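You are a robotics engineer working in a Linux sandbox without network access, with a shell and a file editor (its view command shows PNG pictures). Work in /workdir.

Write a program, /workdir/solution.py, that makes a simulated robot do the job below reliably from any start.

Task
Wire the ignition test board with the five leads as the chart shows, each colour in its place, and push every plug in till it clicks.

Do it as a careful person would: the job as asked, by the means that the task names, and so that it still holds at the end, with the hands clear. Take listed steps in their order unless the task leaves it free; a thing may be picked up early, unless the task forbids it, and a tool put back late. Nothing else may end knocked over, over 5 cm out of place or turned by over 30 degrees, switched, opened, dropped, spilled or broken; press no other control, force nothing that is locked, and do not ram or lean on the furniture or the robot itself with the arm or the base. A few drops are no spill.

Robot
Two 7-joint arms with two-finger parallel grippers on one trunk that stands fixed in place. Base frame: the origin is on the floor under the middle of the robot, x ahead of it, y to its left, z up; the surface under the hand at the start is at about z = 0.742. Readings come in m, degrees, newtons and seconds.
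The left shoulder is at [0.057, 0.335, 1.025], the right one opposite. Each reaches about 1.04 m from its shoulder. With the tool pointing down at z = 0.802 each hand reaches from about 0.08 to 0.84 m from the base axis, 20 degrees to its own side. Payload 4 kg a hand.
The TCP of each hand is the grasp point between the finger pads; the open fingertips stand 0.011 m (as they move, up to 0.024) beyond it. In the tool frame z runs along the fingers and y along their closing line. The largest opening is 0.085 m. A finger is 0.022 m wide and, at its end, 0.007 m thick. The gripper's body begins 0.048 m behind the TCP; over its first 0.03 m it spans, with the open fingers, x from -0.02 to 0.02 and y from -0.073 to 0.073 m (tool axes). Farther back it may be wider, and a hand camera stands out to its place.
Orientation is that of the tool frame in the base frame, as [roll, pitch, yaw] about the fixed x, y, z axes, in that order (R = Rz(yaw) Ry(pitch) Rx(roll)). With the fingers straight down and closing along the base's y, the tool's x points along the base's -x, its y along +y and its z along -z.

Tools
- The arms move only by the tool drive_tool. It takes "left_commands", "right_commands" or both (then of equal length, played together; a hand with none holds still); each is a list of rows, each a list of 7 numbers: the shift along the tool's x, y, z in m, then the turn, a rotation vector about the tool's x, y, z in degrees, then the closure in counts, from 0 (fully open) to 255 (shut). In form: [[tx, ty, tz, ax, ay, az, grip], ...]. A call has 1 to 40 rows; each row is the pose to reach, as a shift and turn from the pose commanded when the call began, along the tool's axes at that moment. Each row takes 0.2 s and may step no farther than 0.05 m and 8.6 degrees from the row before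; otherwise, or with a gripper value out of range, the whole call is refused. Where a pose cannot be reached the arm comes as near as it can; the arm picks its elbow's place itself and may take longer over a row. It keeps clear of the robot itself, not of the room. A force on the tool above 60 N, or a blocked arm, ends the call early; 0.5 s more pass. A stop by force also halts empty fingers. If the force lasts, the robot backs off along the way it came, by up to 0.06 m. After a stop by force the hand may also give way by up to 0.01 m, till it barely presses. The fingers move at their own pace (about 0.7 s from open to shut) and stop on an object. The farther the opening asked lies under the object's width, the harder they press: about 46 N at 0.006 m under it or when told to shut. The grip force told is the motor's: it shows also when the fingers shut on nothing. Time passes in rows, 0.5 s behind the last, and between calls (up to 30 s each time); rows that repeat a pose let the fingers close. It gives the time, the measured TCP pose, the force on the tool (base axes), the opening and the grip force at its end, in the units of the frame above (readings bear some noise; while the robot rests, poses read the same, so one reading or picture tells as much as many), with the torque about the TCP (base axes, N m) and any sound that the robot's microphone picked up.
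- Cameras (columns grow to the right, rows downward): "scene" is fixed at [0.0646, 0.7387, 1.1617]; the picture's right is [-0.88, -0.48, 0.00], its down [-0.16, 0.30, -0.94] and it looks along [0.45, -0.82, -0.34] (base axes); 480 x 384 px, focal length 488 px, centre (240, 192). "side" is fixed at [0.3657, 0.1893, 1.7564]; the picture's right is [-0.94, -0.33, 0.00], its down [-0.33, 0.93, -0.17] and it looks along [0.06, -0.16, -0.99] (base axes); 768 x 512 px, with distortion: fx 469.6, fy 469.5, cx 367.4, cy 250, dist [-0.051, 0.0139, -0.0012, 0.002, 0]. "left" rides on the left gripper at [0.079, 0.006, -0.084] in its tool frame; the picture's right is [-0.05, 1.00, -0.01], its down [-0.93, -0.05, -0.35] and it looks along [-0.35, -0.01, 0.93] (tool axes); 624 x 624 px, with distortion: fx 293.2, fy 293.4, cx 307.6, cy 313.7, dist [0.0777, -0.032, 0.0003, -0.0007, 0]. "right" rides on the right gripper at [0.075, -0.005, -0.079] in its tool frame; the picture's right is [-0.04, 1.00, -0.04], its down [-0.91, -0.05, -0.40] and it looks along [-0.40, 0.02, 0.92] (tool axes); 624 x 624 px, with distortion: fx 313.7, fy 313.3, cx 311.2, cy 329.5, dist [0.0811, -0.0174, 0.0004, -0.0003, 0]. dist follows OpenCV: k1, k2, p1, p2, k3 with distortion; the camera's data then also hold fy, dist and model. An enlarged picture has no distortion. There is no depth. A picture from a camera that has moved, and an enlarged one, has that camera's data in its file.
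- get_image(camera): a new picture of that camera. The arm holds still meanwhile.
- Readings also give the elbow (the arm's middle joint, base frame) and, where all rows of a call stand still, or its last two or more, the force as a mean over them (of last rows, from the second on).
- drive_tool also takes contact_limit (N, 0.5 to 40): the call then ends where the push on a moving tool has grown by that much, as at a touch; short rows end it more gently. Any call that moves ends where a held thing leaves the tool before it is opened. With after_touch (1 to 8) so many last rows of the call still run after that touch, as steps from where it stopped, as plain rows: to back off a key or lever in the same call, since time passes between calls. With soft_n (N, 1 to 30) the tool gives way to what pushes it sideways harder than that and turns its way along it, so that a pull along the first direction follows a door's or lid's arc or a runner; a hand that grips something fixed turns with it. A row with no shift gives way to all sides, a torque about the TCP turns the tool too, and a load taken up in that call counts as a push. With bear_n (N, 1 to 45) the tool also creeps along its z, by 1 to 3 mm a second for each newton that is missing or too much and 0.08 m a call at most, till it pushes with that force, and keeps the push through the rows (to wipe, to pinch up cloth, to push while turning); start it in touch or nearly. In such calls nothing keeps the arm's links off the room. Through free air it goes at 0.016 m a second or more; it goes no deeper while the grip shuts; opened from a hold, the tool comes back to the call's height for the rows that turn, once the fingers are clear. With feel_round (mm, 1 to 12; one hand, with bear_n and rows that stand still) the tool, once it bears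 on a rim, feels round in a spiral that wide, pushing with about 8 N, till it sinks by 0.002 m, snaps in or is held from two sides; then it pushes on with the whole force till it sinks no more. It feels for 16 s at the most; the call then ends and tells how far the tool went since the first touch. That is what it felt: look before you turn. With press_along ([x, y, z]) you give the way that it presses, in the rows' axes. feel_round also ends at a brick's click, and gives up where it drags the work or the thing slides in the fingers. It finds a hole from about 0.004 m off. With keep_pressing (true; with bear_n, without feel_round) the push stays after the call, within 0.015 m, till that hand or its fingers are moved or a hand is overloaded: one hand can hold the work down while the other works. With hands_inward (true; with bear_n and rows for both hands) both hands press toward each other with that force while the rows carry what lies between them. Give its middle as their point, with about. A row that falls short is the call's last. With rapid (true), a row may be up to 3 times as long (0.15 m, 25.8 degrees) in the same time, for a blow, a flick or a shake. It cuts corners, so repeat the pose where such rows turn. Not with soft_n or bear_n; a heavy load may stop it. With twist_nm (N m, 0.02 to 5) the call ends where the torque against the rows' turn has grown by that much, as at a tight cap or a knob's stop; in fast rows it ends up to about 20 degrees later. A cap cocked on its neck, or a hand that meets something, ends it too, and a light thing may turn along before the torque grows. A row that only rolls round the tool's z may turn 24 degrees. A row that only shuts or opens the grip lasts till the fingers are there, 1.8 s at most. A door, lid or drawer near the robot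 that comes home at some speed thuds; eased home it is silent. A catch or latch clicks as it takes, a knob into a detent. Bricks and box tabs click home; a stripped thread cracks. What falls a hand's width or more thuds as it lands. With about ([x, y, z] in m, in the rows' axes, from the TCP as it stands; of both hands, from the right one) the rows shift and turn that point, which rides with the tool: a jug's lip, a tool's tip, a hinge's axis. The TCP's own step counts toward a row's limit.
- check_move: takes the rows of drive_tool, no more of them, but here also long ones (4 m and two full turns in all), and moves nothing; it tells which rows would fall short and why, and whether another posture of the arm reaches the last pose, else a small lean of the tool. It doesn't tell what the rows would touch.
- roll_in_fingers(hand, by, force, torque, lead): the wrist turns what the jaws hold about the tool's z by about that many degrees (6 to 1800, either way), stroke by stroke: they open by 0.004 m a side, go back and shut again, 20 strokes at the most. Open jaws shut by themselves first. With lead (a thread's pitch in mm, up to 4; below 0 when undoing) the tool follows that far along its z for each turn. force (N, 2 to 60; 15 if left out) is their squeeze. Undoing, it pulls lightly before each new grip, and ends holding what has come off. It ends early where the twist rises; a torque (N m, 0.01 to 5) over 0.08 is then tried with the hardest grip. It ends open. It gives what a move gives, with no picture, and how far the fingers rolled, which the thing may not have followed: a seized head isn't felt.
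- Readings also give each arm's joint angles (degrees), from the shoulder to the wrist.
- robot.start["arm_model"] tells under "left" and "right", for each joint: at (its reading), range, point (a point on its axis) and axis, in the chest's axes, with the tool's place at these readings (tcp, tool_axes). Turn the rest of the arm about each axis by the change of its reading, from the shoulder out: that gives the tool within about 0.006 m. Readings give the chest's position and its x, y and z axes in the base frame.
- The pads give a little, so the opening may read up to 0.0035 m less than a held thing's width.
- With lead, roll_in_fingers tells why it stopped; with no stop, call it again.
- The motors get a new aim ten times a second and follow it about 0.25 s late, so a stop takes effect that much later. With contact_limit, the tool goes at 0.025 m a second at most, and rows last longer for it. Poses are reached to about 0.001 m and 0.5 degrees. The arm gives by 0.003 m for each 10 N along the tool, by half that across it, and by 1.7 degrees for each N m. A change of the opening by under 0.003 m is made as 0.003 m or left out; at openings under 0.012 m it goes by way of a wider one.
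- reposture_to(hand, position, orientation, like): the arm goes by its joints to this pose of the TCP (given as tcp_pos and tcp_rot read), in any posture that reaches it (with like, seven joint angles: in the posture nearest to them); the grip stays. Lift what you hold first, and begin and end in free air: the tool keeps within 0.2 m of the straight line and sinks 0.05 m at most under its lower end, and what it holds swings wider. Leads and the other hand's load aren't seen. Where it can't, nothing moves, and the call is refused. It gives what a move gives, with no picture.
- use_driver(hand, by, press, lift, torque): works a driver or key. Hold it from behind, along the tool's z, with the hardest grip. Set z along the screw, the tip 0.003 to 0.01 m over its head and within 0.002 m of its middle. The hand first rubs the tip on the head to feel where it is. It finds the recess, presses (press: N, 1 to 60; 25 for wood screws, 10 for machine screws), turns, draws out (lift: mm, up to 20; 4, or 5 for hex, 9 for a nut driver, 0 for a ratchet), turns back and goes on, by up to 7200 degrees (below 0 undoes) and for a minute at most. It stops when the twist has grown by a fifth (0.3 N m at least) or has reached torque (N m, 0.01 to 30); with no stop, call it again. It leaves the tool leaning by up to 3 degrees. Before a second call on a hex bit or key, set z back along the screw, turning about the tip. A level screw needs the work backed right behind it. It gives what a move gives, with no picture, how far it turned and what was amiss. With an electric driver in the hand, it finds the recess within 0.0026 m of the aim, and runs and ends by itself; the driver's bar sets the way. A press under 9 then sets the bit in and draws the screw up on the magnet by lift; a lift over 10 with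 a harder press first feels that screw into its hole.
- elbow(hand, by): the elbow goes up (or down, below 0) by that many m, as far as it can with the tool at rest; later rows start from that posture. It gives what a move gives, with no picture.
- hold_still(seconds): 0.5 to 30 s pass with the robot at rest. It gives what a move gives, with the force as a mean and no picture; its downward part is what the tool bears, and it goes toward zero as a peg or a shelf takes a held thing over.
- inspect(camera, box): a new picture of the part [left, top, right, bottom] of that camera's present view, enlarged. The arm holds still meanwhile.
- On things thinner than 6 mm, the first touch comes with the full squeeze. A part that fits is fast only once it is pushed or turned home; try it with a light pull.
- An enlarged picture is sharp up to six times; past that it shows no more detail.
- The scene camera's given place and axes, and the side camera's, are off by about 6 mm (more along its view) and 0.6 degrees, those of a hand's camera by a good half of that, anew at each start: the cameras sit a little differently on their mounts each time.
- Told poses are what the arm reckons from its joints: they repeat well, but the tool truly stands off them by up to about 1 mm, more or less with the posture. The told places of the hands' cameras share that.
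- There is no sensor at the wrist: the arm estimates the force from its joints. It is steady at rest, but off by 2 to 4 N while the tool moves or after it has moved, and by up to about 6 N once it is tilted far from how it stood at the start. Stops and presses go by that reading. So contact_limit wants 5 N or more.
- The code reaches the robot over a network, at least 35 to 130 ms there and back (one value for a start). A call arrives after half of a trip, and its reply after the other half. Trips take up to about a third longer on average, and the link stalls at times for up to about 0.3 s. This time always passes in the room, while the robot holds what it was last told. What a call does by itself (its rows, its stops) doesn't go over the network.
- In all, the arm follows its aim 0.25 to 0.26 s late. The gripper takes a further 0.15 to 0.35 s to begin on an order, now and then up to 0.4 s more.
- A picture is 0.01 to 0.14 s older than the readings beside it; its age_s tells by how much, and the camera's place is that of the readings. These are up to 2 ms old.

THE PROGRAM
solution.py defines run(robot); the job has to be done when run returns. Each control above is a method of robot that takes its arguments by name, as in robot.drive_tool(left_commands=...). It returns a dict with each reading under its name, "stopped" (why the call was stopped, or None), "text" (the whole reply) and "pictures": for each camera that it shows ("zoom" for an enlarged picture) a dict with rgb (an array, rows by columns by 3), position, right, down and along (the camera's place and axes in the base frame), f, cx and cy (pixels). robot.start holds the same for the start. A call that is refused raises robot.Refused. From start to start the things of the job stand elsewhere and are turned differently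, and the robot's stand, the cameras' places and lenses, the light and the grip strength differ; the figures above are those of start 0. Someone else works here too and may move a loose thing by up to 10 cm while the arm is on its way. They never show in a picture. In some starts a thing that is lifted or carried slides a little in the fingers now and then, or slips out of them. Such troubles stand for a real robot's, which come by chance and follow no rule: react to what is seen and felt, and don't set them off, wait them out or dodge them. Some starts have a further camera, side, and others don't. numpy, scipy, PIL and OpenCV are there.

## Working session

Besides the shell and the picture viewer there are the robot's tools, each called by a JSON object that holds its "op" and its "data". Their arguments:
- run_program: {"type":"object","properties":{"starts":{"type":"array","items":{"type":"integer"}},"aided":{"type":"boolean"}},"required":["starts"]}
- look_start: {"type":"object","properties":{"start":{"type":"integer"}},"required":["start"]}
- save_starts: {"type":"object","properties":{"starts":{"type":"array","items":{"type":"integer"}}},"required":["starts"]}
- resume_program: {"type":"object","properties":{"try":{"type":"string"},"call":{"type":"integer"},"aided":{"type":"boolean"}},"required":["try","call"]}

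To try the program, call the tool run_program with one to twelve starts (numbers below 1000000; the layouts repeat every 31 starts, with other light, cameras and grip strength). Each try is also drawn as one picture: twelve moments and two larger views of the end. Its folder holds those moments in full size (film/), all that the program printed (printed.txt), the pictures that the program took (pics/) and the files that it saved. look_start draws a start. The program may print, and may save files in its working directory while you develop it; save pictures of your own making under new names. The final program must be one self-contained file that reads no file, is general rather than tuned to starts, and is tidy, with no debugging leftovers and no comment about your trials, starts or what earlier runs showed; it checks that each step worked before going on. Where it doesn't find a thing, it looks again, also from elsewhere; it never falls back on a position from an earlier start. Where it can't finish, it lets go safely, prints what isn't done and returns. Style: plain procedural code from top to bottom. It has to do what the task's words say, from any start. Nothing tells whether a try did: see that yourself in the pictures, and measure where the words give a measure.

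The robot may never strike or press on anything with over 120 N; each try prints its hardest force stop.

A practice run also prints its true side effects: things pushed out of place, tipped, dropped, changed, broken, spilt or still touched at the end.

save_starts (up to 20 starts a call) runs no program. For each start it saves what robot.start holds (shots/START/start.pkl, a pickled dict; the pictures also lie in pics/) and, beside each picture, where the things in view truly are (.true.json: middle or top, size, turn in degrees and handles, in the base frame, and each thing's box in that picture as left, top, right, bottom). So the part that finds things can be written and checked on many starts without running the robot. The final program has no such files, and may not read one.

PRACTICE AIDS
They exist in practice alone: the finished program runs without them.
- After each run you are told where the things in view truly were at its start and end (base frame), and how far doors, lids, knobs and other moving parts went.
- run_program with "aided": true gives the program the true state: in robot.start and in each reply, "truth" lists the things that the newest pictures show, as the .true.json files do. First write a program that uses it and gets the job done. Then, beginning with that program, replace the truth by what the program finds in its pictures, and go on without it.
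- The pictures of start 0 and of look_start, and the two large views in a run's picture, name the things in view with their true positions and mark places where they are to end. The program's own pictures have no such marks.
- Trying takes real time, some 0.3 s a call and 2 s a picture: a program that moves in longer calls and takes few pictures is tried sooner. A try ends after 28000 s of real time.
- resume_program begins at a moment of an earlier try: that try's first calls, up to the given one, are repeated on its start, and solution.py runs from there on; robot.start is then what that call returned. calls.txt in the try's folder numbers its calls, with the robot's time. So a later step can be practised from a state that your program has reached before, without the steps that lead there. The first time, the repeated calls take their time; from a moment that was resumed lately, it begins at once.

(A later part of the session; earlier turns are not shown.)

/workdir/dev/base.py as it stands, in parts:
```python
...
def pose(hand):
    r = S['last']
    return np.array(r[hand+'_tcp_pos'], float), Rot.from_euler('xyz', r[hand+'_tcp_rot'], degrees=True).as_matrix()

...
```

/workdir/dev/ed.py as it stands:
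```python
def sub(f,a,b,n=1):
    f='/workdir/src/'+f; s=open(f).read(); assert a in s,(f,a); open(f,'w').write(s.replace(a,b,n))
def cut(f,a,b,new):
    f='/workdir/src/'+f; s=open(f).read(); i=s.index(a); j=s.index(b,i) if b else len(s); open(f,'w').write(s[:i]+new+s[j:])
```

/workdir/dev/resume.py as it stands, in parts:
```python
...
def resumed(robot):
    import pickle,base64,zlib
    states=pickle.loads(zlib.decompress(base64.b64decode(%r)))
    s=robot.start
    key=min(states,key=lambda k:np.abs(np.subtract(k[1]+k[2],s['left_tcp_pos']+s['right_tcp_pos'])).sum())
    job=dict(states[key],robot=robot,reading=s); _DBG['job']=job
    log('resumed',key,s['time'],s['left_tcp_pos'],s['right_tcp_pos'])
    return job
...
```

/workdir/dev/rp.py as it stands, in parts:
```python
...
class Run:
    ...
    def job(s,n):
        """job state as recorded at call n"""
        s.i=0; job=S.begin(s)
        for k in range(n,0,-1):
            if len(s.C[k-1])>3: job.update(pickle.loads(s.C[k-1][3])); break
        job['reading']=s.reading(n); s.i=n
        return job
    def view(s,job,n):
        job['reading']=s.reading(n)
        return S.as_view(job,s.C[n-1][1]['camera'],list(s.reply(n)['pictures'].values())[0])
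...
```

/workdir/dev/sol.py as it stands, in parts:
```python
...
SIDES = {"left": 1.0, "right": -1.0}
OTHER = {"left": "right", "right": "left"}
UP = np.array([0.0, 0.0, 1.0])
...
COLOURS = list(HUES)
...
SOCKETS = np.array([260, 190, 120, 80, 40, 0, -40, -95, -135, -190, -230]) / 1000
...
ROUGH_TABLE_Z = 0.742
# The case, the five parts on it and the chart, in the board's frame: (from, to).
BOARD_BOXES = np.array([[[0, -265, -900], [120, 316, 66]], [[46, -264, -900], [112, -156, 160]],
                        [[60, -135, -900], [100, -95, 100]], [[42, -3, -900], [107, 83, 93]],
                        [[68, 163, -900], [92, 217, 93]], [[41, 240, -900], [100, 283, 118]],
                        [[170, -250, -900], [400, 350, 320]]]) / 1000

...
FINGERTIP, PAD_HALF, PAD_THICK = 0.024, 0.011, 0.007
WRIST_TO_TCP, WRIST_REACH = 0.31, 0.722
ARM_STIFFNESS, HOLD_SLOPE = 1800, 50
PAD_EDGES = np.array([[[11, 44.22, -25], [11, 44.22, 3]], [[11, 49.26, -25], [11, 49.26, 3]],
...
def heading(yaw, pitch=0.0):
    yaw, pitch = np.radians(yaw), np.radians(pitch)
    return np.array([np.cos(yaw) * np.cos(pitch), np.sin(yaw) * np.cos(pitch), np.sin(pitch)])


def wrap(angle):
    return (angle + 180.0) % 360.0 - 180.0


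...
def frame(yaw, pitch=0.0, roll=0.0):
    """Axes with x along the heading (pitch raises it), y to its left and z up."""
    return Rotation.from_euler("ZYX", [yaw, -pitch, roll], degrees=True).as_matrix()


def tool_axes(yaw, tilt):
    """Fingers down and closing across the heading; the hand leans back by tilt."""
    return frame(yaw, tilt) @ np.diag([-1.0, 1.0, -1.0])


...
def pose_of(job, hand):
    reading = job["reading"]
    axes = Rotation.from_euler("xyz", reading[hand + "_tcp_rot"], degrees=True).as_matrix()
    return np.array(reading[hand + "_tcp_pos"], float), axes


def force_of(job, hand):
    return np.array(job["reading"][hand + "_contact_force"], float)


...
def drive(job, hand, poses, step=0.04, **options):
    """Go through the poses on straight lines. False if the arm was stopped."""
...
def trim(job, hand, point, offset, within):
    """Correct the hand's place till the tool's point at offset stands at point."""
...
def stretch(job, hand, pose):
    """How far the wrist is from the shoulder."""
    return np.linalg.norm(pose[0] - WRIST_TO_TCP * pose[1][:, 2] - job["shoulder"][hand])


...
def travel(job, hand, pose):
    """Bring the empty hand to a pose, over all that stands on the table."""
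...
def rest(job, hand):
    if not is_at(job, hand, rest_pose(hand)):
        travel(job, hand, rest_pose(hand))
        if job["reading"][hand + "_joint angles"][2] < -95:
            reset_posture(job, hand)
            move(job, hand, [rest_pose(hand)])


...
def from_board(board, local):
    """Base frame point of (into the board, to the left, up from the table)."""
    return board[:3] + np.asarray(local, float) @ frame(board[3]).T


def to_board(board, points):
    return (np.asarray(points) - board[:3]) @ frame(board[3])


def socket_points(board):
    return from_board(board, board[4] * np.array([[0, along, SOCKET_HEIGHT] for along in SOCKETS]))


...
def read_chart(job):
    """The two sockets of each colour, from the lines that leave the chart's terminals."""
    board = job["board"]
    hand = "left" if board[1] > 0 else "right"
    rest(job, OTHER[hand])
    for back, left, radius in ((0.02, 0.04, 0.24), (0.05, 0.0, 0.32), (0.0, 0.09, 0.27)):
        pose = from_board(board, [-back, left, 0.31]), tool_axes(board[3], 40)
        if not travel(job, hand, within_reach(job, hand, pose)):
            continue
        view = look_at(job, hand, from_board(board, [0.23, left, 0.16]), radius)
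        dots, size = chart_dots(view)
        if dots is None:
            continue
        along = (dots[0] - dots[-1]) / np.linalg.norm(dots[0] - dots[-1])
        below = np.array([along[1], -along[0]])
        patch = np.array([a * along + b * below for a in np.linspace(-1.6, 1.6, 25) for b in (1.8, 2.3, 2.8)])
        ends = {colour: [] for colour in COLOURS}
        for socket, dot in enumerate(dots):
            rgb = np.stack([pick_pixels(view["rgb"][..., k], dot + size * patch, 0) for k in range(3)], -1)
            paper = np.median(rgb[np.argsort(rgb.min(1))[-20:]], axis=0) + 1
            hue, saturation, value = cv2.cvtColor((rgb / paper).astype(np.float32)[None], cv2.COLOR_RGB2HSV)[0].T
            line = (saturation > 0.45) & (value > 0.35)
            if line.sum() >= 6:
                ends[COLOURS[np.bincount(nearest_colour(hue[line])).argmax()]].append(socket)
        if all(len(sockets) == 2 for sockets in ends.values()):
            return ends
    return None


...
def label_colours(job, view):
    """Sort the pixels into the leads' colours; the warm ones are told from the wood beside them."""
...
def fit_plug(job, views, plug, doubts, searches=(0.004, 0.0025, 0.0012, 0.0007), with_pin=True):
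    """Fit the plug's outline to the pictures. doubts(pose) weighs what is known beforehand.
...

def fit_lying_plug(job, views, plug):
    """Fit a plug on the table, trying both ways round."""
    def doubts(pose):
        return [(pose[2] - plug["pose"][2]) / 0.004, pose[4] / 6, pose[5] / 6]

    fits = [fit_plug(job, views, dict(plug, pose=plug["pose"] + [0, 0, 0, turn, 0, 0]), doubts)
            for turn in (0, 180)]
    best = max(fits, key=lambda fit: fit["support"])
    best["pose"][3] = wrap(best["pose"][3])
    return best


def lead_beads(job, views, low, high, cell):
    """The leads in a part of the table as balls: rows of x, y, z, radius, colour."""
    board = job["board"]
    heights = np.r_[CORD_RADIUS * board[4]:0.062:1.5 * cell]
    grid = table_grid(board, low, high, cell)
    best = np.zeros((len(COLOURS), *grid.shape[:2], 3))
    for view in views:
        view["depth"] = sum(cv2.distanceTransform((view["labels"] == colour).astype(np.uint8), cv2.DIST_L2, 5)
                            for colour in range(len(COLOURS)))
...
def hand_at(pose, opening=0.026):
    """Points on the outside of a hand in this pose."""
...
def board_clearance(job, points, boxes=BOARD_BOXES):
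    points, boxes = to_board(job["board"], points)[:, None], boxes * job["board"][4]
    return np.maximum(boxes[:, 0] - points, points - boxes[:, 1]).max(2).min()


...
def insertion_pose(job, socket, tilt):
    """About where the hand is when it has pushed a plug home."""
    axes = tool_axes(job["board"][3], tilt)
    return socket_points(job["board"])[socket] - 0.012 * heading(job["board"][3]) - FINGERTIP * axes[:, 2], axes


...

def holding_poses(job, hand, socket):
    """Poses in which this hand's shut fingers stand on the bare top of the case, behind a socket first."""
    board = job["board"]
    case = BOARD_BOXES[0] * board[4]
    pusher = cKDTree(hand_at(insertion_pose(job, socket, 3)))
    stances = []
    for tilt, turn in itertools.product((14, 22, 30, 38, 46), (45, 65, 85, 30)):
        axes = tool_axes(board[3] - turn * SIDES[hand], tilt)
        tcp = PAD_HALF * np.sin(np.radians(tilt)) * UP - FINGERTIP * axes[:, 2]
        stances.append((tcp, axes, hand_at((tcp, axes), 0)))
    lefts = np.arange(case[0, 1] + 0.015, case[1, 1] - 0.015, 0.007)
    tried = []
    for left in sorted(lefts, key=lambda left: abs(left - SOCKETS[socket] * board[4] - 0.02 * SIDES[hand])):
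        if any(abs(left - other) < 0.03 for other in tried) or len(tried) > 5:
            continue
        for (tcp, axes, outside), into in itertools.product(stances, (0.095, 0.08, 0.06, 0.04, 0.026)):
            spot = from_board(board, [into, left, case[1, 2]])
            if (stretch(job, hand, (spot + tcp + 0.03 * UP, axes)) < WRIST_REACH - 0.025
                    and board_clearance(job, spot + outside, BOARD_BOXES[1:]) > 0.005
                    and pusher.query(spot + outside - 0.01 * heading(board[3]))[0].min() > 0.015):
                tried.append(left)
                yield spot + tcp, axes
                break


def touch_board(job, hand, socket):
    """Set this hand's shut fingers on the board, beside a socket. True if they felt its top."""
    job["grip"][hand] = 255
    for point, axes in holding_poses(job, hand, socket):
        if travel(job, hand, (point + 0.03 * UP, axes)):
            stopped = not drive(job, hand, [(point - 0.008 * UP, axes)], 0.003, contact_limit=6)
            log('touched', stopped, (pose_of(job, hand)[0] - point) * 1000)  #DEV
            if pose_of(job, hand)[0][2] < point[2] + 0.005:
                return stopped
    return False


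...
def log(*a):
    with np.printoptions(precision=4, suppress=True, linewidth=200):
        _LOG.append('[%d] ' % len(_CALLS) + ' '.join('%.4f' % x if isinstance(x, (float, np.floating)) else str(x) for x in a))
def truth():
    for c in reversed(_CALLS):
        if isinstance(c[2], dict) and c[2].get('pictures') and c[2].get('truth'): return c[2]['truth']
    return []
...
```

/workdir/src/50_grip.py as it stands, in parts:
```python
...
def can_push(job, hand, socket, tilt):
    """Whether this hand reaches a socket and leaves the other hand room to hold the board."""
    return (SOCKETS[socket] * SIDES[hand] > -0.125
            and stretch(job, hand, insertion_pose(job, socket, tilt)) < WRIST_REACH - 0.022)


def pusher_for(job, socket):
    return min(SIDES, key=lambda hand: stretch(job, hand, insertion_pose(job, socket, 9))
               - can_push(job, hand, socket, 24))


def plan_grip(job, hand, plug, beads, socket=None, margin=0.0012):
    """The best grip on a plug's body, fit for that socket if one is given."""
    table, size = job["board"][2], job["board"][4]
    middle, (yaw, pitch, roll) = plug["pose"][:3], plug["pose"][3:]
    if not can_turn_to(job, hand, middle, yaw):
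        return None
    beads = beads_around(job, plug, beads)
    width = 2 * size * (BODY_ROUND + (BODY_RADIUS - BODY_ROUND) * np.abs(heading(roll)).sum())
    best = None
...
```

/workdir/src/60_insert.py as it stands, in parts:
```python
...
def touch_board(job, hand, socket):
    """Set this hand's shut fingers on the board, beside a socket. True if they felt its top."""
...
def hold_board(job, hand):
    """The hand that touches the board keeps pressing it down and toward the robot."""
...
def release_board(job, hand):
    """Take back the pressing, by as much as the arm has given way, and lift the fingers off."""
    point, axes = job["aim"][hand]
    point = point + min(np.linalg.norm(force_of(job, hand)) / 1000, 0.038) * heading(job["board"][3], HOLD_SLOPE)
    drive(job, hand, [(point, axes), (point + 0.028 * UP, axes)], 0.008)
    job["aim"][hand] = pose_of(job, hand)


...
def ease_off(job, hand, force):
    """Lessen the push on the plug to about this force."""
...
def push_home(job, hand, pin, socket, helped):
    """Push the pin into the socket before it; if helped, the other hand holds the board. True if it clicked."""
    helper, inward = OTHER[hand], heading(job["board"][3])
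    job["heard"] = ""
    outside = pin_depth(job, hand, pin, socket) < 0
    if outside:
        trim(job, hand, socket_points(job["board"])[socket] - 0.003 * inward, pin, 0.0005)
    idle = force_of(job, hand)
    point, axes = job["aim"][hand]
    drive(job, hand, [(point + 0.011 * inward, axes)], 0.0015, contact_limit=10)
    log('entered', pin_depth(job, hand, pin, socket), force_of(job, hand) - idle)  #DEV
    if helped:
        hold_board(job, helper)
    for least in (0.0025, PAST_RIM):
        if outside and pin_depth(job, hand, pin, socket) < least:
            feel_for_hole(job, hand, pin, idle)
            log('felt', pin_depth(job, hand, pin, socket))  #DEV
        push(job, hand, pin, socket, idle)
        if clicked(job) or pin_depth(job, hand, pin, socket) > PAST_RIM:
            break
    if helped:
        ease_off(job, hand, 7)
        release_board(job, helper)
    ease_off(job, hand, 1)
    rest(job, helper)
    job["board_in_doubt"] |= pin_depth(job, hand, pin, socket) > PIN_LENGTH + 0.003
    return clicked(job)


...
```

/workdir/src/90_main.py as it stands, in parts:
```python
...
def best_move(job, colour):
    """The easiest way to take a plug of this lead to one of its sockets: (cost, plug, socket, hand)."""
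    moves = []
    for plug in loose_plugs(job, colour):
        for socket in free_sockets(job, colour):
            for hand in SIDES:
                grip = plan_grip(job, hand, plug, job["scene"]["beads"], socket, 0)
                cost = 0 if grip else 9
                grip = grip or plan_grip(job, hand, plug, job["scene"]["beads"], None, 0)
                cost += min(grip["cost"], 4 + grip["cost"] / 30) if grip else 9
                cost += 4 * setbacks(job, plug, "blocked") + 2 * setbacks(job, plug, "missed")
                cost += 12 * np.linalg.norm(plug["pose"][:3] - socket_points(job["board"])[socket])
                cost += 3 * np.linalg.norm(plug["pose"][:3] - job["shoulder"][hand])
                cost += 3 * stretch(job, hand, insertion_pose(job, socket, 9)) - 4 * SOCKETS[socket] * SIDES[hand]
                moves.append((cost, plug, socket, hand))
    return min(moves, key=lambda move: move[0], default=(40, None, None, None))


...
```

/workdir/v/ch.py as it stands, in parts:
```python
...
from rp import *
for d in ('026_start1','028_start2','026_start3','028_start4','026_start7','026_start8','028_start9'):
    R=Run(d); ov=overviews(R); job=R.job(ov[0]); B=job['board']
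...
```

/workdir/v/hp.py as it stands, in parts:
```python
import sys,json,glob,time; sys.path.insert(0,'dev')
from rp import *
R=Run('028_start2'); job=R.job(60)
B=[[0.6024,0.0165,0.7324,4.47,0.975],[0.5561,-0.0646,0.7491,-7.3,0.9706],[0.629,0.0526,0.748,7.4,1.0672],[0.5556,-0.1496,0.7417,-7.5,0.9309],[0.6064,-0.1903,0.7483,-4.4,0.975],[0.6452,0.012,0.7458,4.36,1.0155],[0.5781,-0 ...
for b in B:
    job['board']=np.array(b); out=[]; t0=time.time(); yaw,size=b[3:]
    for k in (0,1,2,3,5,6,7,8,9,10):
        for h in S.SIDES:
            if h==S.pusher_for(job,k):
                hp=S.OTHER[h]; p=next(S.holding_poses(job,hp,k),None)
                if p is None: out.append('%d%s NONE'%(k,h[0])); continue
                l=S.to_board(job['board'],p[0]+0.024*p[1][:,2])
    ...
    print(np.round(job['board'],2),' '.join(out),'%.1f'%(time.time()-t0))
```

View /workdir/runs/026_start7/film.png

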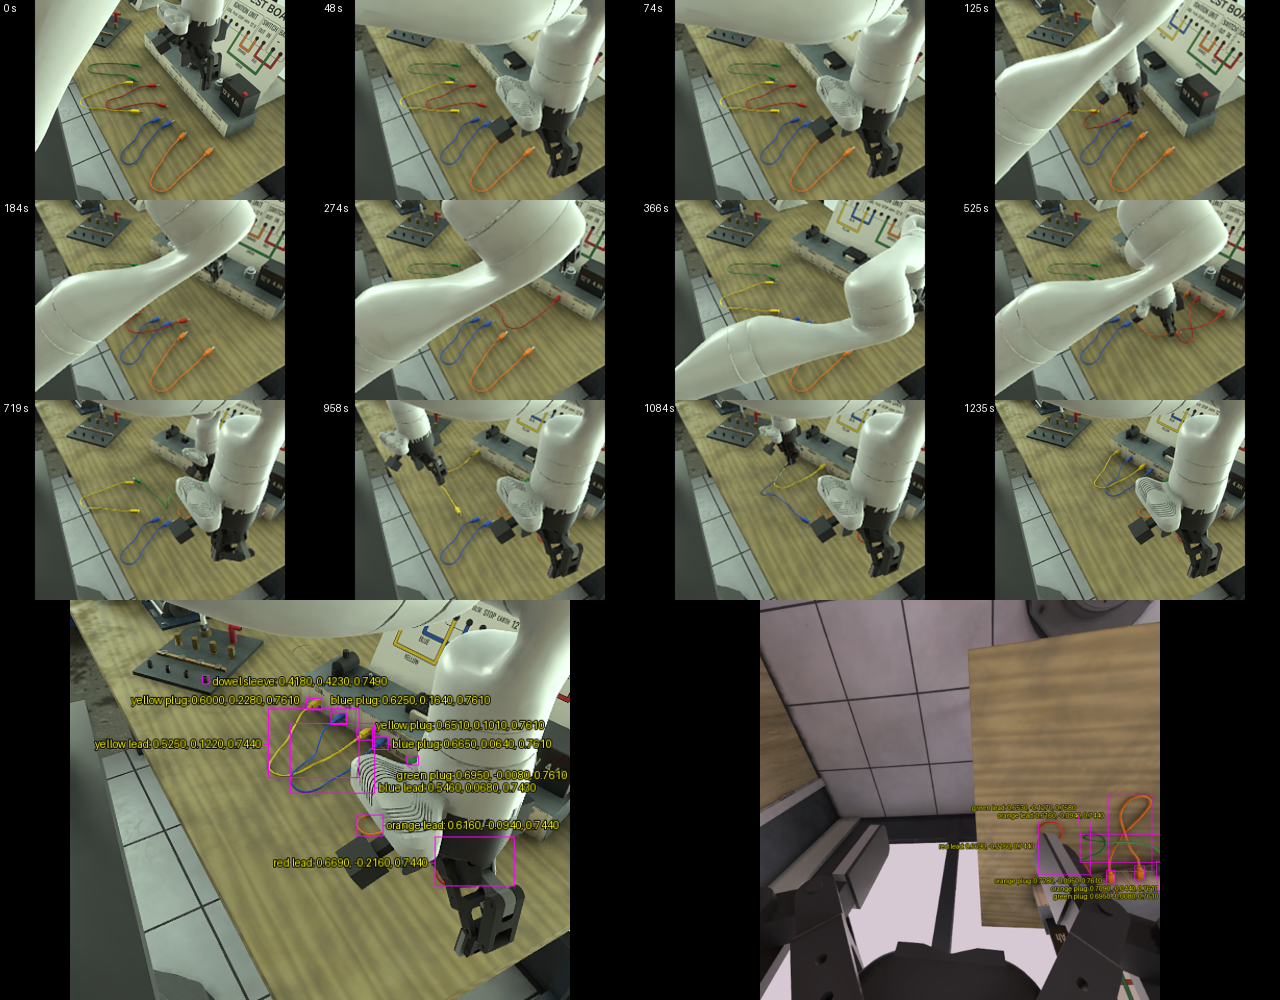

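```bash
cd /workdir && python3 - <<'E'
import sys; sys.path.insert(0,'dev')
from ed import *
sub('00_head.py','''# The case, the five parts on it and the chart, in''','''# The case and the five parts on it, in''')
sub('00_head.py','''[[41, 240, -900], [100, 283, 118]],
                        [[170, -250, -900], [400, 350, 320]]]) / 1000''','''[[41, 240, -900], [100, 283, 118]]]) / 1000
CHART_FOOT = 0.14''')
sub('30_board.py','''    board = job["board"]
    hand = "left" if board[1] > 0 else "right"''','''    board = job["board_at_chart"] = job["board"]
    hand = "left" if board[1] > 0 else "right"''')
sub('60_insert.py','(0.095, 0.08, 0.06, 0.04, 0.026)):','(case[1, 0] - 0.012, 0.085, 0.06, 0.04, 0.026)):')
sub('60_insert.py','''                    and board_clearance(job, spot + outside, BOARD_BOXES[1:]) > 0.005
''','''                    and (into < 0.05 or to_board(job["board_at_chart"], spot)[0] < CHART_FOOT)
                    and board_clearance(job, spot + outside, BOARD_BOXES[1:]) > 0.005
''')
E
cat src/*.py dev/wrap.py > dev/sol.py; sed -i "s/job\['board'\]=np.array(b);/job['board']=job['board_at_chart']=np.array(b);/" v/hp.py; python3 v/hp.py
```

```text
[0.6  0.02 0.73 4.47 0.98] 0l 77/40/85/30 1l 58/105/85/38 2l 122/26/30/46 3l 90/26/65/46 5l 110/26/30/46 6r 125/26/30/46 7r 38/105/85/30 8r 56/105/85/22 9r 82/26/85/30 10r 79/26/65/46 4.7
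[ 0.56 -0.06  0.75 -7.3   0.97] 0l 82/40/85/30 1l 49/104/85/22 2l 128/26/45/22 3l 96/26/65/30 5r 94/26/65/30 6r 126/26/45/38 7r 39/104/85/30 8r 57/104/85/30 9r 82/26/85/30 10r 79/26/65/46 4.9
[0.63 0.05 0.75 7.4  1.07] 0l 83/40/65/38 1l 86/26/85/30 2l 130/26/30/38 3l 94/26/45/46 5l 114/26/30/46 6l 113/26/30/46 7r 23/116/85/30 8r 65/116/65/22 9r 82/40/85/30 10r 83/26/85/30 3.4
[ 0.56 -0.15  0.74 -7.5   0.93] 0l 82/40/85/30 1l 45/100/85/30 2r 161/26/45/30 3r 51/100/85/22 5r 90/26/65/38 6r 121/26/45/38 7r 32/100/85/38 8r 69/100/85/38 9r 85/26/85/30 10r 80/26/65/46 4.1
[ 0.61 -0.19  0.75 -4.4   0.98] 0l 77/40/85/30 1l 44/105/85/30 2r 165/26/30/22 3r 85/40/85/22 5r 93/26/65/30 6r 125/26/30/46 7r 178/26/30/14 8r 77/40/85/38 9r 82/26/65/46 10r 79/26/65/46 4.0
[0.65 0.01 0.75 4.36 1.02] 0l 84/40/65/38 1l 97/26/65/30 2l 124/26/30/46 3l 90/26/65/46 5l 114/26/30/46 6r 123/26/30/46 7r 45/110/85/38 8r 65/110/65/30 9r 79/40/85/30 10r 84/26/65/46 4.5
[ 0.58 -0.25  0.74 -3.55  0.93] 0l 79/40/85/30 1l 42/99/85/30 2r 156/26/30/46 3r 81/40/85/30 5r 92/26/85/22 6r 122/26/45/30 7r 173/26/45/14 8r 77/26/85/38 9r 79/26/65/46 10r 81/26/65/46 3.9
[ 0.71 -0.01  0.73 22.    0.98] 0l 84/40/65/38 1l 191/26/30/46 2l 122/26/30/46 3l 90/26/65/46 5r 93/26/65/30 6r 125/26/30/46 7r 38/105/85/38 8r 70/105/65/30 9r 82/26/85/30 10r 79/26/65/46 3.3
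[  0.67  -0.04   0.74 -14.     0.93] 0l 81/26/85/30 1l 58/100/85/38 2l 119/26/30/46 3l 89/26/65/38 5r 91/26/65/38 6r 121/26/45/38 7r 172/26/45/38 8r 76/26/85/38 9r 85/26/65/46 10r 80/26/65/46 4.0
[ 0.68 -0.03  0.73 12.    0.92] 0l 83/40/65/46 1l 187/26/45/14 2l 122/26/45/30 3l 85/26/65/46 5r 86/26/65/38 6r 116/26/30/46 7r 167/26/30/38 8r 70/85/85/38 9r 79/26/65/46 10r 81/26/65/46 4.4
[  0.6   -0.01   0.74 -13.     1.  ] 0l 83/40/85/30 1l 48/108/85/30 2l 125/26/45/46 3l 92/26/65/30 5l 117/26/30/46 6r 119/26/30/46 7r 174/26/30/46 8r 60/108/65/30 9r 80/26/85/30 10r 85/26/65/46 5.6
```

```bash
cd /workdir && python3 - <<'E'
import sys; sys.path.insert(0,'dev')
from ed import *
cut('60_insert.py','def holding_poses','def touch_board','''def holding_poses(job, hand, socket):
    """Poses in which this hand's shut fingers stand on a plain top of the board, behind a socket first."""
    board = job["board"]
    pusher = cKDTree(hand_at(insertion_pose(job, socket, 4)))
    stances = []
    for tilt, turn in itertools.product((14, 22, 30, 38, 46), (45, 65, 85, 30)):
        axes = tool_axes(board[3] - turn * SIDES[hand], tilt)
        tcp = PAD_HALF * np.sin(np.radians(tilt)) * UP - FINGERTIP * axes[:, 2]
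        stances.append((tcp, axes, hand_at((tcp, axes), 0)))
    lefts = np.arange(*BOARD_BOXES[CASE, :, 1] + [0.015, -0.015], 0.007)
    offered = []
    for left in sorted(lefts, key=lambda left: abs(left - SOCKETS[socket] - 0.045 * SIDES[hand])):
        if any(abs(left - other) < 0.03 for other in offered) or len(offered) > 5:
            continue
        for (tcp, axes, outside), into in itertools.product(stances, (0.108, 0.095, 0.075, 0.04, 0.027)):
            low, high = BOARD_BOXES[UNIT, :, :2]
            floor = UNIT if np.minimum([into, left] - low, high - [into, left]).min() > 0.01 else CASE
            spot = from_board(board, board[4] * np.array([into, left, BOARD_BOXES[floor, 1, 2]]))
            if (stretch(job, hand, (spot + tcp + 0.03 * UP, axes)) < WRIST_REACH - 0.025
                    and (into < 0.05 or to_board(job["board_at_chart"], spot)[0] < CHART_FOOT)
                    and board_clearance(job, spot + outside, np.delete(BOARD_BOXES, [CASE, floor], 0)) > 0.005
                    and pusher.query(spot + outside - 0.008 * heading(board[3]))[0].min() > 0.015):
                offered.append(left)
                yield spot + tcp, axes
                break


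''')
sub('00_head.py','CHART_FOOT = 0.14','CASE, UNIT = 0, 3\nCHART_FOOT = 0.14')
E
cat src/*.py dev/wrap.py > dev/sol.py; python3 v/hp.py
```

```text
[0.6  0.02 0.73 4.47 0.98] 0l 81/39/85/30 1l 54/93/85/38 2l 47/93/85/30 3l 42/93/85/30 5l 121/26/30/46 6r 48/93/85/22 7r 47/105/85/22 8r 59/105/85/22 9r 85/26/85/30 10r 83/26/65/46 1.4
[ 0.56 -0.06  0.75 -7.3   0.97] 0l 81/39/85/30 1l 47/105/85/22 2l 47/92/85/22 3l 42/92/85/22 5r 43/92/85/22 6r 48/92/85/22 7r 47/105/85/22 8r 58/92/85/22 9r 84/26/85/30 10r 83/26/65/46 0.9
[0.63 0.05 0.75 7.4  1.07] 0l 81/43/65/46 1l 81/115/45/30 2l 51/80/65/30 3l 46/80/65/30 5l 125/43/30/46 6l 127/29/30/38 7r 51/115/65/22 8r 64/115/45/22 9r 85/43/85/30 10r 91/29/65/38 1.9
[ 0.56 -0.15  0.74 -7.5   0.93] 0l 77/37/85/30 1l 45/101/85/30 2r 157/25/30/38 3r 51/101/85/22 5r 41/88/85/30 6r 46/88/85/30 7r 45/101/85/38 8r 69/101/65/30 9r 81/25/85/30 10r 86/25/65/46 1.7
[ 0.61 -0.19  0.75 -4.4   0.98] 0l 81/39/85/30 1l 47/105/85/22 2r 165/26/30/30 3r 81/26/85/30 5r 43/73/85/38 6r 61/93/65/30 7r 101/93/45/30 8r 79/39/85/38 9r 85/26/65/46 10r 83/26/65/46 1.7
[0.65 0.01 0.75 4.36 1.02] 0l 84/41/65/46 1l 120/76/45/22 2l 49/76/85/38 3l 44/76/85/38 5l 126/41/30/46 6r 50/76/85/22 7r 49/96/85/30 8r 61/110/65/30 9r 81/27/85/30 10r 86/27/65/38 1.2
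[ 0.58 -0.25  0.74 -3.55  0.93] 0l 83/37/85/30 1l 44/100/85/30 2r 156/25/30/38 3r 83/37/85/30 5r 41/69/85/38 6r 52/69/85/38 7r 96/88/45/30 8r 75/25/85/38 9r 81/25/65/46 10r 85/25/65/46 1.8
[ 0.71 -0.01  0.73 22.    0.98] 0l 81/39/65/46 1l 115/73/45/30 2l 95/73/45/30 3l 90/26/65/46 5r 43/93/85/22 6r 48/73/85/22 7r 40/105/85/38 8r 72/105/65/30 9r 85/26/85/30 10r 83/26/65/46 1.0
[  0.67  -0.04   0.74 -14.     0.93] 0l 84/37/85/30 1l 58/100/85/38 2l 45/88/85/30 3l 40/88/85/30 5r 67/70/65/30 6r 65/70/65/30 7r 97/70/45/22 8r 75/25/85/38 9r 81/25/65/46 10r 86/25/65/46 1.1
[ 0.68 -0.03  0.73 12.    0.92] 0l 83/37/65/46 1l 109/69/45/22 2l 63/69/65/46 3l 65/69/65/46 5r 40/87/85/30 6r 45/87/85/30 7r 96/69/45/22 8r 68/87/85/38 9r 80/25/85/30 10r 85/25/65/46 1.5
[  0.6   -0.01   0.74 -13.     1.  ] 0l 83/40/85/30 1l 48/108/85/30 2l 48/95/85/22 3l 43/95/85/22 5l 124/40/30/46 6r 49/75/85/22 7r 62/108/65/22 8r 60/108/65/30 9r 80/27/85/30 10r 85/27/65/46 1.7
```

```bash
cd /workdir && python3 - <<'E'
import sys; sys.path.insert(0,'dev')
from ed import *
cut('50_grip.py','def pusher_for','def plan_grip','''def push_effort(job, hand, socket):
    return (3 * stretch(job, hand, insertion_pose(job, socket, 9)) - 4 * SOCKETS[socket] * SIDES[hand]
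            + 9 * (not can_push(job, hand, socket, 24)))


def pusher_for(job, socket):
    return min(SIDES, key=lambda hand: push_effort(job, hand, socket))


''')
sub('90_main.py','''cost += 3 * stretch(job, hand, insertion_pose(job, socket, 9)) - 4 * SOCKETS[socket] * SIDES[hand]''','''cost += push_effort(job, hand, socket) % 9''')
sub('60_insert.py','''    if outside:
        trim(job, hand, socket_points(job["board"])[socket] - 0.003 * inward, pin, 0.0005)
    idle = force_of(job, hand)
    point, axes = job["aim"][hand]
    drive(job, hand, [(point + 0.011 * inward, axes)], 0.0015, contact_limit=10)
''','''    idle = force_of(job, hand)
    if outside:
        trim(job, hand, socket_points(job["board"])[socket] - 0.003 * inward, pin, 0.0005)
        idle = force_of(job, hand)
        point, axes = job["aim"][hand]
        drive(job, hand, [(point + 0.011 * inward, axes)], 0.0015, contact_limit=10)
''')
sub('50_grip.py','''    return (3 * stretch(job, hand, insertion_pose(job, socket, 9)) - 4 * SOCKETS[socket] * SIDES[hand]
            + 9 * (not can_push(job, hand, socket, 24)))''','''    return 3 * stretch(job, hand, insertion_pose(job, socket, 9)) - 4 * SOCKETS[socket] * SIDES[hand]''')
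sub('50_grip.py','key=lambda hand: push_effort(job, hand, socket))','key=lambda hand: (not can_push(job, hand, socket, 24), push_effort(job, hand, socket)))')
sub('90_main.py',' % 9','')
E
cat > t/hold.py <<'E'

def run(robot):
    job = resumed(robot)
    job['board_at_chart'] = job['board']
    for socket in (0, 1, 2, 3, 5, 6, 7, 8, 9, 10):
        board = job['board']; F = frame(board[3]); inward = F[:, 0]
        hand = pusher_for(job, socket); helper = OTHER[hand]
        rest(job, helper)
        job['grip'][hand] = 255
        point, axes = insertion_pose(job, socket, 7)
        if not travel(job, hand, (point - 0.008 * inward, axes)): continue
        ok = touch_board(job, helper, socket)
        p, ax = pose_of(job, helper); tip = to_board(board, p + FINGERTIP * ax[:, 2])
        log('TRIAL', socket, hand, ok, 'd %.0f' % ((tip[1] - SOCKETS[socket] * board[4]) * 1000), np.round(tip * 1000))
        idle = force_of(job, hand)
        drive(job, hand, [(point + 0.03 * inward, axes)], 0.002, contact_limit=5)
        p0 = pose_of(job, hand)[0]
        hold_board(job, helper)
        for _ in range(7):
            point, axes = job['aim'][hand]
            ok = drive(job, hand, [(point + 0.004 * inward, axes)], 0.002)
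            x = (pose_of(job, hand)[0] - p0) @ inward
            log('%.1f:%.0f' % (x * 1000, (idle - force_of(job, hand)) @ inward))
            if x > 0.005 or not ok: break
        log('H', np.round((pose_of(job, helper)[0] - p) @ F * 1000), np.round(force_of(job, helper) @ F))
        ease_off(job, hand, 7); release_board(job, helper); ease_off(job, hand, -15)
        rest(job, helper)
E
python3 dev/resume.py t/hold.py 028_start9:53 026_start1:42
```

```text
(no output)
```

{"op": "resume_program", "data": {"try": "028_start9", "call": 53, "aided": true}}

```text
start 9: the program ran to its end; ended at 389 s after 170 calls; force stops 1, the hardest at 90 N; side effects: none; picture: runs/031_start9/film.png
truly, at the start (base frame, m): red lead middle [0.353, -0.156, 0.738]; red plug middle [0.458, -0.133, 0.741], turned -68.0 degrees; red plug middle [0.459, -0.113, 0.741], turned -68.0 degrees; orange lead middle [0.302, -0.359, 0.737]; orange plug middle [0.424, -0.325, 0.741], turned -84.0 degrees; orange plug middle [0.403, -0.414, 0.741], turned -102.0 degrees; green lead middle [0.417, 0.053, 0.739]; green plug middle [0.518, 0.082, 0.741], turned -97.0 degrees; green plug middle [0.537, 0.028, 0.741], turned -81.0 degrees; blue lead middle [0.377, -0.221, 0.737]; blue plug middle [0.492, -0.21, 0.741], turned -97.0 degrees; blue plug middle [0.485, -0.261, 0.741], turned -97.0 degrees; yellow lead middle [0.407, 0.014, 0.737]; yellow plug middle [0.502, -0.05, 0.741], turned -127.0 degrees; yellow plug middle [0.491, -0.059, 0.741], turned -122.0 degrees; dowel sleeve middle [0.442, 0.297, 0.753], turned -85.0 degrees
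truly, at the end (base frame, m): red lead middle [0.353, -0.156, 0.738]; red plug middle [0.458, -0.133, 0.741], turned -68.0 degrees; red plug middle [0.459, -0.113, 0.741], turned -68.0 degrees; orange lead middle [0.302, -0.359, 0.737]; orange plug middle [0.424, -0.325, 0.741], turned -84.0 degrees; orange plug middle [0.403, -0.414, 0.741], turned -102.0 degrees; green lead middle [0.417, 0.053, 0.739]; green plug middle [0.518, 0.082, 0.741], turned -97.0 degrees; green plug middle [0.537, 0.028, 0.741], turned -81.0 degrees; blue lead middle [0.377, -0.221, 0.737]; blue plug middle [0.492, -0.21, 0.741], turned -97.0 degrees; blue plug middle [0.485, -0.261, 0.741], turned -97.0 degrees; yellow lead middle [0.407, 0.014, 0.737]; yellow plug middle [0.502, -0.05, 0.741], turned -127.0 degrees; yellow plug middle [0.491, -0.059, 0.741], turned -122.0 degrees; ignition test board middle [0.67, -0.24, 0.809], turned -93.0 degrees
```

```bash
cd /workdir && grep -v "as much" runs/031_start9/log.txt | sed 's/^\[[0-9]*\] *//; s/  */ /g; s/\[ /[/g; s/ \]/]/g; s/\. / /g; s/\.\]/]/g; s/\(\.[0-9]\)[0-9]*/\1/g' | awk '/TRIAL/{printf "\n"} {printf "%s; ", $0}' | cut -c1-700
```

```text
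resumed (72.1, (0.4, -0.0, 1.0), (0.4, -0.3, 1.0)) 72.3 [0.4, -0.0, 1.0] [0.4, -0.3, 1.0]; touched True [1.5 -1.6 -0.2]; 
TRIAL 0 left True d -85 [39 156 66]; holding [17.5 -1.6 32.2]; -1.3:8; -1.2:15; -1.0:22; -1.0:29; 0.4:33; 3.6:33; 7.8:33; H [-4 -3 0] [23 -3 38]; touched True [-0.4 0.3 -0.2]; 
TRIAL 1 left True d -44 [100 132 66]; holding [19.3 0.8 30.5]; -2.5:8; -2.2:15; -2.0:20; -1.8:28; -1.5:33; 1.1:33; 1.4:36; H [-7 -3 0] [25 0 36]; touched True [0.2 -0.2 -1.2]; 
TRIAL 2 left True d -45 [88 66 89]; holding [16.3 -4.0 30.3]; -0.3:7; -0.1:14; -0.2:20; 0.1:27; 0.3:32; 0.6:35; 0.8:37; H [-9 -3 -1] [21 -3 37]; touched True [-0.0 1.0 -2.6]; 
TRIAL 3 left True d -39 [88 35 89]; holding [20.7 2.1 32.9]; -0.3:7; -0.1:14; 0.1:22; 0.4:27; 0.6:31; 0.8:33; 4.4:34; H [-12 -2 -1] [19 -0 38]; touched True [0.3 1.0 -0.8]; 
TRIAL 5 right True d 42 [70 42 92]; holding [17.7 1.0 25.5]; 0.1:7; 0.5:12; 0.7:20; 0.9:28; 0.9:33; 6.5:32; H [-13 5 -3] [17 6 33]; touched True [0.4 -0.0 -3.5]; 
TRIAL 6 right True d 45 [70 8 89]; holding [12.7 2.1 20.4]; 0.1:7; 0.2:15; 0.4:22; 0.9:31; 10.4:19; H [-26 1 -22] [8 4 15]; touched True [-0.4 -0.8 -1.9]; 
TRIAL 7 right True d 95 [88 7 90]; holding [8.2 2.3 16.9]; 0.2:7; 0.4:14; 0.8:20; stop stopped in row 2 (left hand): the force on the tool passed its limit at 90 N (the readings are from after the ; 2.9:0; H [-18 4 -12] [3 2 1]; touched False [-0.3 -1.1 -7.9]; 
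TRIAL 8 right False d 74 [25 -51 60]; holding [4.9 3.1 -0.6]; 4.0:1; 8.7:1; H [-32 0 -39] [4 2 0]; touched False [-0.6 0.5 -8.7]; 
TRIAL 9 right False d 81 [24 -95 60]; holding [4.0 2.3 0.8]; 4.2:1; 7.8:2; H [-32 -0 -38] [4 1 -0]; touched False [-0.0 0.3 -7.6]; 
TRIAL 10 right False d 85 [25 -128 61]; holding [4.1 2.1 0]; 4.4:-1; 7.8:0; H [-33 -0 -39] [6 2 1]; cpu 1.7; 
```

```bash
cd /workdir && python3 - <<'E'
import sys; sys.path.insert(0,'dev')
from ed import *
sub('00_head.py','1800, 50','1800, 55')
sub('60_insert.py','''        for (tcp, axes, outside), into in itertools.product(stances, (0.108, 0.095, 0.075, 0.04, 0.027)):
            low, high = BOARD_BOXES[UNIT, :, :2]
            floor = UNIT if np.minimum([into, left] - low, high - [into, left]).min() > 0.01 else CASE
''','''        for into, (tcp, axes, outside) in itertools.product((0.097, 0.108, 0.07, 0.04, 0.033, 0.027), stances):
            low, high = BOARD_BOXES[UNIT, :, :2] + [[0.045, 0.012], [-0.008, -0.012]]
            floor = UNIT if np.minimum([into, left] - low, high - [into, left]).min() > 0 else CASE
''')
cut('40_leads.py','def fit_lying_plug','def lead_beads','''def fit_lying_plug(job, views, plug):
    """Fit a plug on the table, trying it both ways round, on a face and on an edge."""
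    fits = []
    for turn, roll in itertools.product((0, 180), (0, 45)):
        guess = plug["pose"] + [0, 0, 0, turn, 0, roll]
        fits.append(fit_plug(job, views, dict(plug, pose=guess), lambda pose: (pose - guess) / [1, 1, 0.004, 99, 6, 8]))
    best = max(fits, key=lambda fit: fit["support"])
    best["pose"][3] = wrap(best["pose"][3])
    return best


''')
E
cat src/*.py dev/wrap.py > dev/sol.py; python3 v/hp.py; cat > v/roll.py <<'E'
import sys,re; sys.path.insert(0,'dev')
from rp import *
from multiprocessing import Pool
def one(d):
    R=Run(d); L=open(R.d+'/log.txt').read().split('\n'); out=[]
    for i,l in enumerate(L):
        m=re.match(r'\[(\d+)\] close \[\(array\((\[.*?\])',l)
        if 'TAKE' in l: col=S.COLOURS.index(l.split()[2])
        if m:
            n=int(m[1]); pose=np.array(eval(m[2])); job=R.job(n)
            vs=[S.label_colours(job,R.view(job,k)) for k in [k for k in R.files if k<=n][-3:]]
            f=S.fit_lying_plug(job,vs,{'colour':col,'pose':pose*[1,1,1,1,0,0]})
            t=min([t for t in R.truth(n) if t['name']==S.COLOURS[col]+' plug'],key=lambda t:np.linalg.norm(t['centre']-pose[:3]),default=None)
            w=next((x.split()[-1] for x in L[i:i+12] if '] width' in x or 'TAKE' in x),'')
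            old=re.search(r'([\d.]+)\)',l[m.end():])[1]
            if abs(f['pose'][5])>8 or w.startswith('0.01') and float(w)>0.0135: out.append('%s %d old sup %s z %.1f new roll %.0f pitch %.0f sup %.2f z %.1f true z %s width/size %s'%(d,n,old,(pose[2]-job['table'])*1000,f['pose'][5],f['pose'][4],f['support'],(f['pose'][2]-job['table'])*1000/job['board'][4],t and round((t['centre'][2]-job['table'])*1000/job['board'][4],1),'%.1f'%(float(w)*1000/job['board'][4]) if w.startswith('0.') else ''))
    return out
for o in Pool(4).map(one,['028_start2','028_start4','028_start9','026_start2','026_start3','026_start8']): print('\n'.join(o))
E
python3 v/roll.py; for d in runs/02[68]*; do s=$(grep -m1 "\] board" $d/log.txt | sed 's/\] err.*//; s/.* \([01]\.[0-9]*\) *$/\1/'); grep -h "\] width 0" $d/log.txt | awk -v s=$s '{printf "%.1f ", $3*1000/s}'; echo; done
```

```text
[0.6  0.02 0.73 4.47 0.98] 0l 81/39/85/30 1l 54/95/85/38 2l 54/95/85/30 3l 42/95/85/30 5l 121/26/30/46 6r 48/95/85/22 7r 47/95/85/30 8r 59/95/85/22 9r 78/32/85/30 10r 83/32/65/46 1.5
[ 0.56 -0.06  0.75 -7.3   0.97] 0l 81/39/85/30 1l 47/94/85/30 2l 53/94/85/14 3l 42/94/85/22 5r 43/94/85/22 6r 48/94/85/22 7r 47/94/85/30 8r 58/94/85/30 9r 84/32/85/22 10r 83/32/65/46 1.0
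[0.63 0.05 0.75 7.4  1.07] 0l 81/43/65/46 1l 81/115/45/30 2l 59/104/65/38 3l 53/104/65/30 5l 125/43/30/46 6r 52/104/85/22 7r 51/104/85/22 8r 64/104/65/30 9r 78/35/85/30 10r 91/35/65/38 1.3
[ 0.56 -0.15  0.74 -7.5   0.93] 0l 77/37/85/30 1l 45/101/85/30 2l 51/90/85/22 3l 40/90/85/30 5r 41/90/85/30 6r 46/90/85/30 7r 45/101/85/38 8r 69/90/85/38 9r 81/31/85/30 10r 86/31/65/38 1.0
[ 0.61 -0.19  0.75 -4.4   0.98] 0l 81/39/85/30 1l 47/95/85/30 2l 54/95/85/14 3l 42/95/85/22 5r 63/95/65/30 6r 61/95/65/30 7r 101/95/45/30 8r 79/39/85/38 9r 85/32/65/46 10r 83/32/65/46 1.1
[0.65 0.01 0.75 4.36 1.02] 0l 84/41/65/46 1l 77/34/85/30 2l 56/99/65/38 3l 58/99/65/38 5l 126/41/30/46 6r 50/99/85/30 7r 49/99/85/30 8r 61/110/65/30 9r 81/34/85/30 10r 86/34/65/38 1.4
[ 0.58 -0.25  0.74 -3.55  0.93] 0l 83/37/85/30 1l 44/100/85/30 2l 51/90/85/22 3l 40/90/85/30 5r 54/90/85/38 6r 65/90/65/46 7r 96/90/45/30 8r 75/31/85/38 9r 81/31/65/46 10r 85/31/65/46 1.1
[ 0.71 -0.01  0.73 22.    0.98] 0l 81/39/65/46 1l 122/95/30/30 2l 95/95/45/38 3l 90/32/65/46 5r 43/95/85/22 6r 48/95/85/30 7r 40/95/85/38 8r 72/105/65/30 9r 85/32/65/46 10r 83/32/65/46 1.2
[  0.67  -0.04   0.74 -14.     0.93] 0l 84/37/85/30 1l 58/90/85/38 2l 51/90/85/30 3l 40/90/85/30 5r 86/31/65/46 6r 65/90/65/46 7r 97/90/45/30 8r 75/31/85/38 9r 81/31/65/46 10r 86/31/65/46 1.5
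[ 0.68 -0.03  0.73 12.    0.92] 0l 83/37/65/46 1l 115/89/30/22 2l 70/89/65/38 3l 91/37/65/46 5r 40/89/85/30 6r 45/89/85/30 7r 96/89/65/22 8r 68/64/85/38 9r 80/30/85/30 10r 85/30/65/46 1.9
[  0.6   -0.01   0.74 -13.     1.  ] 0l 83/40/85/30 1l 48/97/85/30 2l 55/97/85/22 3l 43/97/85/22 5l 124/40/30/46 6r 49/97/85/38 7r 62/108/65/22 8r 60/108/65/30 9r 80/33/85/30 10r 85/33/65/38 1.5
028_start2 522 old sup 0.66 z 8.3 new roll 48 pitch -1 sup 0.71 z 8.7 true z 8.8 width/size 16.8
028_start2 546 old sup 0.74 z 8.3 new roll 46 pitch 0 sup 0.81 z 8.7 true z 8.8 width/size 16.8
028_start2 569 old sup 0.73 z 8.3 new roll 46 pitch 0 sup 0.84 z 8.7 true z 8.8 width/size 
028_start4 127 old sup 0.82 z 7.4 new roll 9 pitch -1 sup 0.82 z 7.4 true z 7.6 width/size 12.1
028_start4 357 old sup 0.93 z 6.4 new roll 90 pitch 1 sup 0.94 z 6.4 true z 5.6 width/size 11.8
028_start4 522 old sup 0.36 z 21.6 new roll -17 pitch -14 sup 0.45 z 21.6 true z 19.5 width/size 
028_start4 537 old sup 0.32 z 22.1 new roll 66 pitch -8 sup 0.33 z 21.9 true z 19.5 width/size 
028_start4 582 old sup 0.49 z 21.8 new roll 18 pitch 6 sup 0.51 z 21.5 true z 19.5 width/size 
028_start4 656 old sup 0.84 z 11.3 new roll -8 pitch -20 sup 0.84 z 11.2 true z 9.6 width/size 
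028_start4 692 old sup 0.69 z 9.2 new roll 36 pitch -6 sup 0.76 z 9.2 true z 9.6 width/size 16.9
028_start4 717 old sup 0.72 z 9.4 new roll 36 pitch -6 sup 0.74 z 9.5 true z 9.6 width/size 16.9
028_start4 744 old sup 0.72 z 9.1 new roll 36 pitch -6 sup 0.82 z 9.1 true z 9.6 width/size 
028_start4 779 old sup 0.7 z 11.0 new roll -23 pitch -7 sup 0.86 z 10.4 true z 9.6 width/size 16.9
028_start4 803 old sup 0.89 z 9.6 new roll 51 pitch -6 sup 0.88 z 9.4 true z 9.6 width/size 16.9
028_start4 828 old sup 0.85 z 11.0 new roll 38 pitch 11 sup 0.88 z 11.0 true z 11.6 width/size 17.5
028_start4 852 old sup 0.74 z 10.1 new roll 51 pitch -6 sup 0.88 z 9.8 true z 9.6 width/size 
028_start4 888 old sup 0.85 z 10.9 new roll 41 pitch 9 sup 0.85 z 10.9 true z 11.6 width/size 16.9
028_start4 912 old sup 0.94 z 6.9 new roll 9 pitch 0 sup 0.94 z 6.8 true z 6.6 width/size 11.8
028_start4 984 old sup 0.8 z 10.4 new roll 42 pitch 9 sup 0.90 z 10.9 true z 11.6 width/size 
028_start9 223 old sup 0.73 z 7.8 new roll 37 pitch -0 sup 0.83 z 8.4 true z 8.2 width/size 17.0
028_start9 248 old sup 0.73 z 7.5 new roll 37 pitch -0 sup 0.84 z 8.3 true z 8.2 width/size 17.0
028_start9 272 old sup 0.69 z 7.7 new roll 37 pitch -0 sup 0.78 z 8.4 true z 8.2 width/size 
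028_start9 307 old sup 0.68 z 7.4 new roll 41 pitch -0 sup 0.79 z 8.1 true z 8.2 width/size 17.0
028_start9 360 old sup 0.71 z 7.3 new roll 43 pitch -0 sup 0.77 z 8.0 true z 8.2 width/size 17.0
028_start9 1256 old sup 0.66 z 7.9 new roll 48 pitch 1 sup 0.73 z 9.2 true z 8.2 width/size 
028_start9 1291 old sup 0.75 z 8.1 new roll 35 pitch 2 sup 0.78 z 8.9 true z 8.2 width/size 17.0
028_start9 1318 old sup 0.82 z 7.7 new roll 37 pitch 1 sup 0.82 z 8.5 true z 8.2 width/size 17.0
028_start9 1342 old sup 0.79 z 7.9 new roll 38 pitch -0 sup 0.85 z 8.4 true z 8.2 width/size 
026_start2 129 old sup 0.91 z 7.1 new roll 91 pitch -5 sup 0.94 z 7.6 true z 7.8 width/size 
026_start2 466 old sup 0.57 z 7.9 new roll -11 pitch 1 sup 0.89 z 9.0 true z 8.9 width/size 
026_start2 753 old sup 0.88 z 8.3 new roll 29 pitch 0 sup 0.89 z 9.1 true z 8.9 width/size 12.6

026_start8 597 old sup 0.91 z 7.7 new roll -21 pitch 0 sup 0.91 z 8.0 true z 7.9 width/size 12.5
026_start8 777 old sup 0.83 z 8.5 new roll 29 pitch -3 sup 0.88 z 8.4 true z 9.0 width/size 16.5
026_start8 801 old sup 0.88 z 8.5 new roll 33 pitch -3 sup 0.87 z 8.5 true z 9.0 width/size 16.5
026_start8 826 old sup 0.78 z 9.5 new roll 33 pitch -4 sup 0.89 z 9.3 true z 9.0 width/size 
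026_start8 860 old sup 0.88 z 7.3 new roll 23 pitch 0 sup 0.88 z 7.5 true z 7.9 width/size 12.5
12.1 12.1 12.1 12.1 16.8 12.1 12.1 12.1 12.1 12.1 12.3 
12.0 12.0 12.0 12.0 12.0 12.0 12.0 12.0 12.0 12.6 12.0 12.0 12.0 12.0 12.0 12.0 
11.8 11.8 11.8 11.8 11.8 11.8 11.8 11.8 11.8 11.8 
11.8 12.1 11.8 11.8 12.1 11.8 11.8 11.8 11.8 12.1 12.1 
11.8 11.8 11.8 11.8 11.8 11.8 11.8 11.8 11.8 11.8 11.8 
12.1 12.1 12.1 12.1 12.1 12.1 12.1 12.5 12.1 16.5 16.5 12.5 
12.0 12.0 12.0 12.0 12.0 12.0 12.0 16.8 16.8 12.0 12.0 12.0 
11.8 12.1 11.8 11.8 11.8 11.8 11.8 11.8 16.9 16.9 16.9 16.9 17.5 16.9 11.8 
12.1 12.1 17.0 17.0 17.0 17.0 12.1 12.1 12.1 12.1 12.1 12.1 12.1 12.1 17.0 17.0 
```

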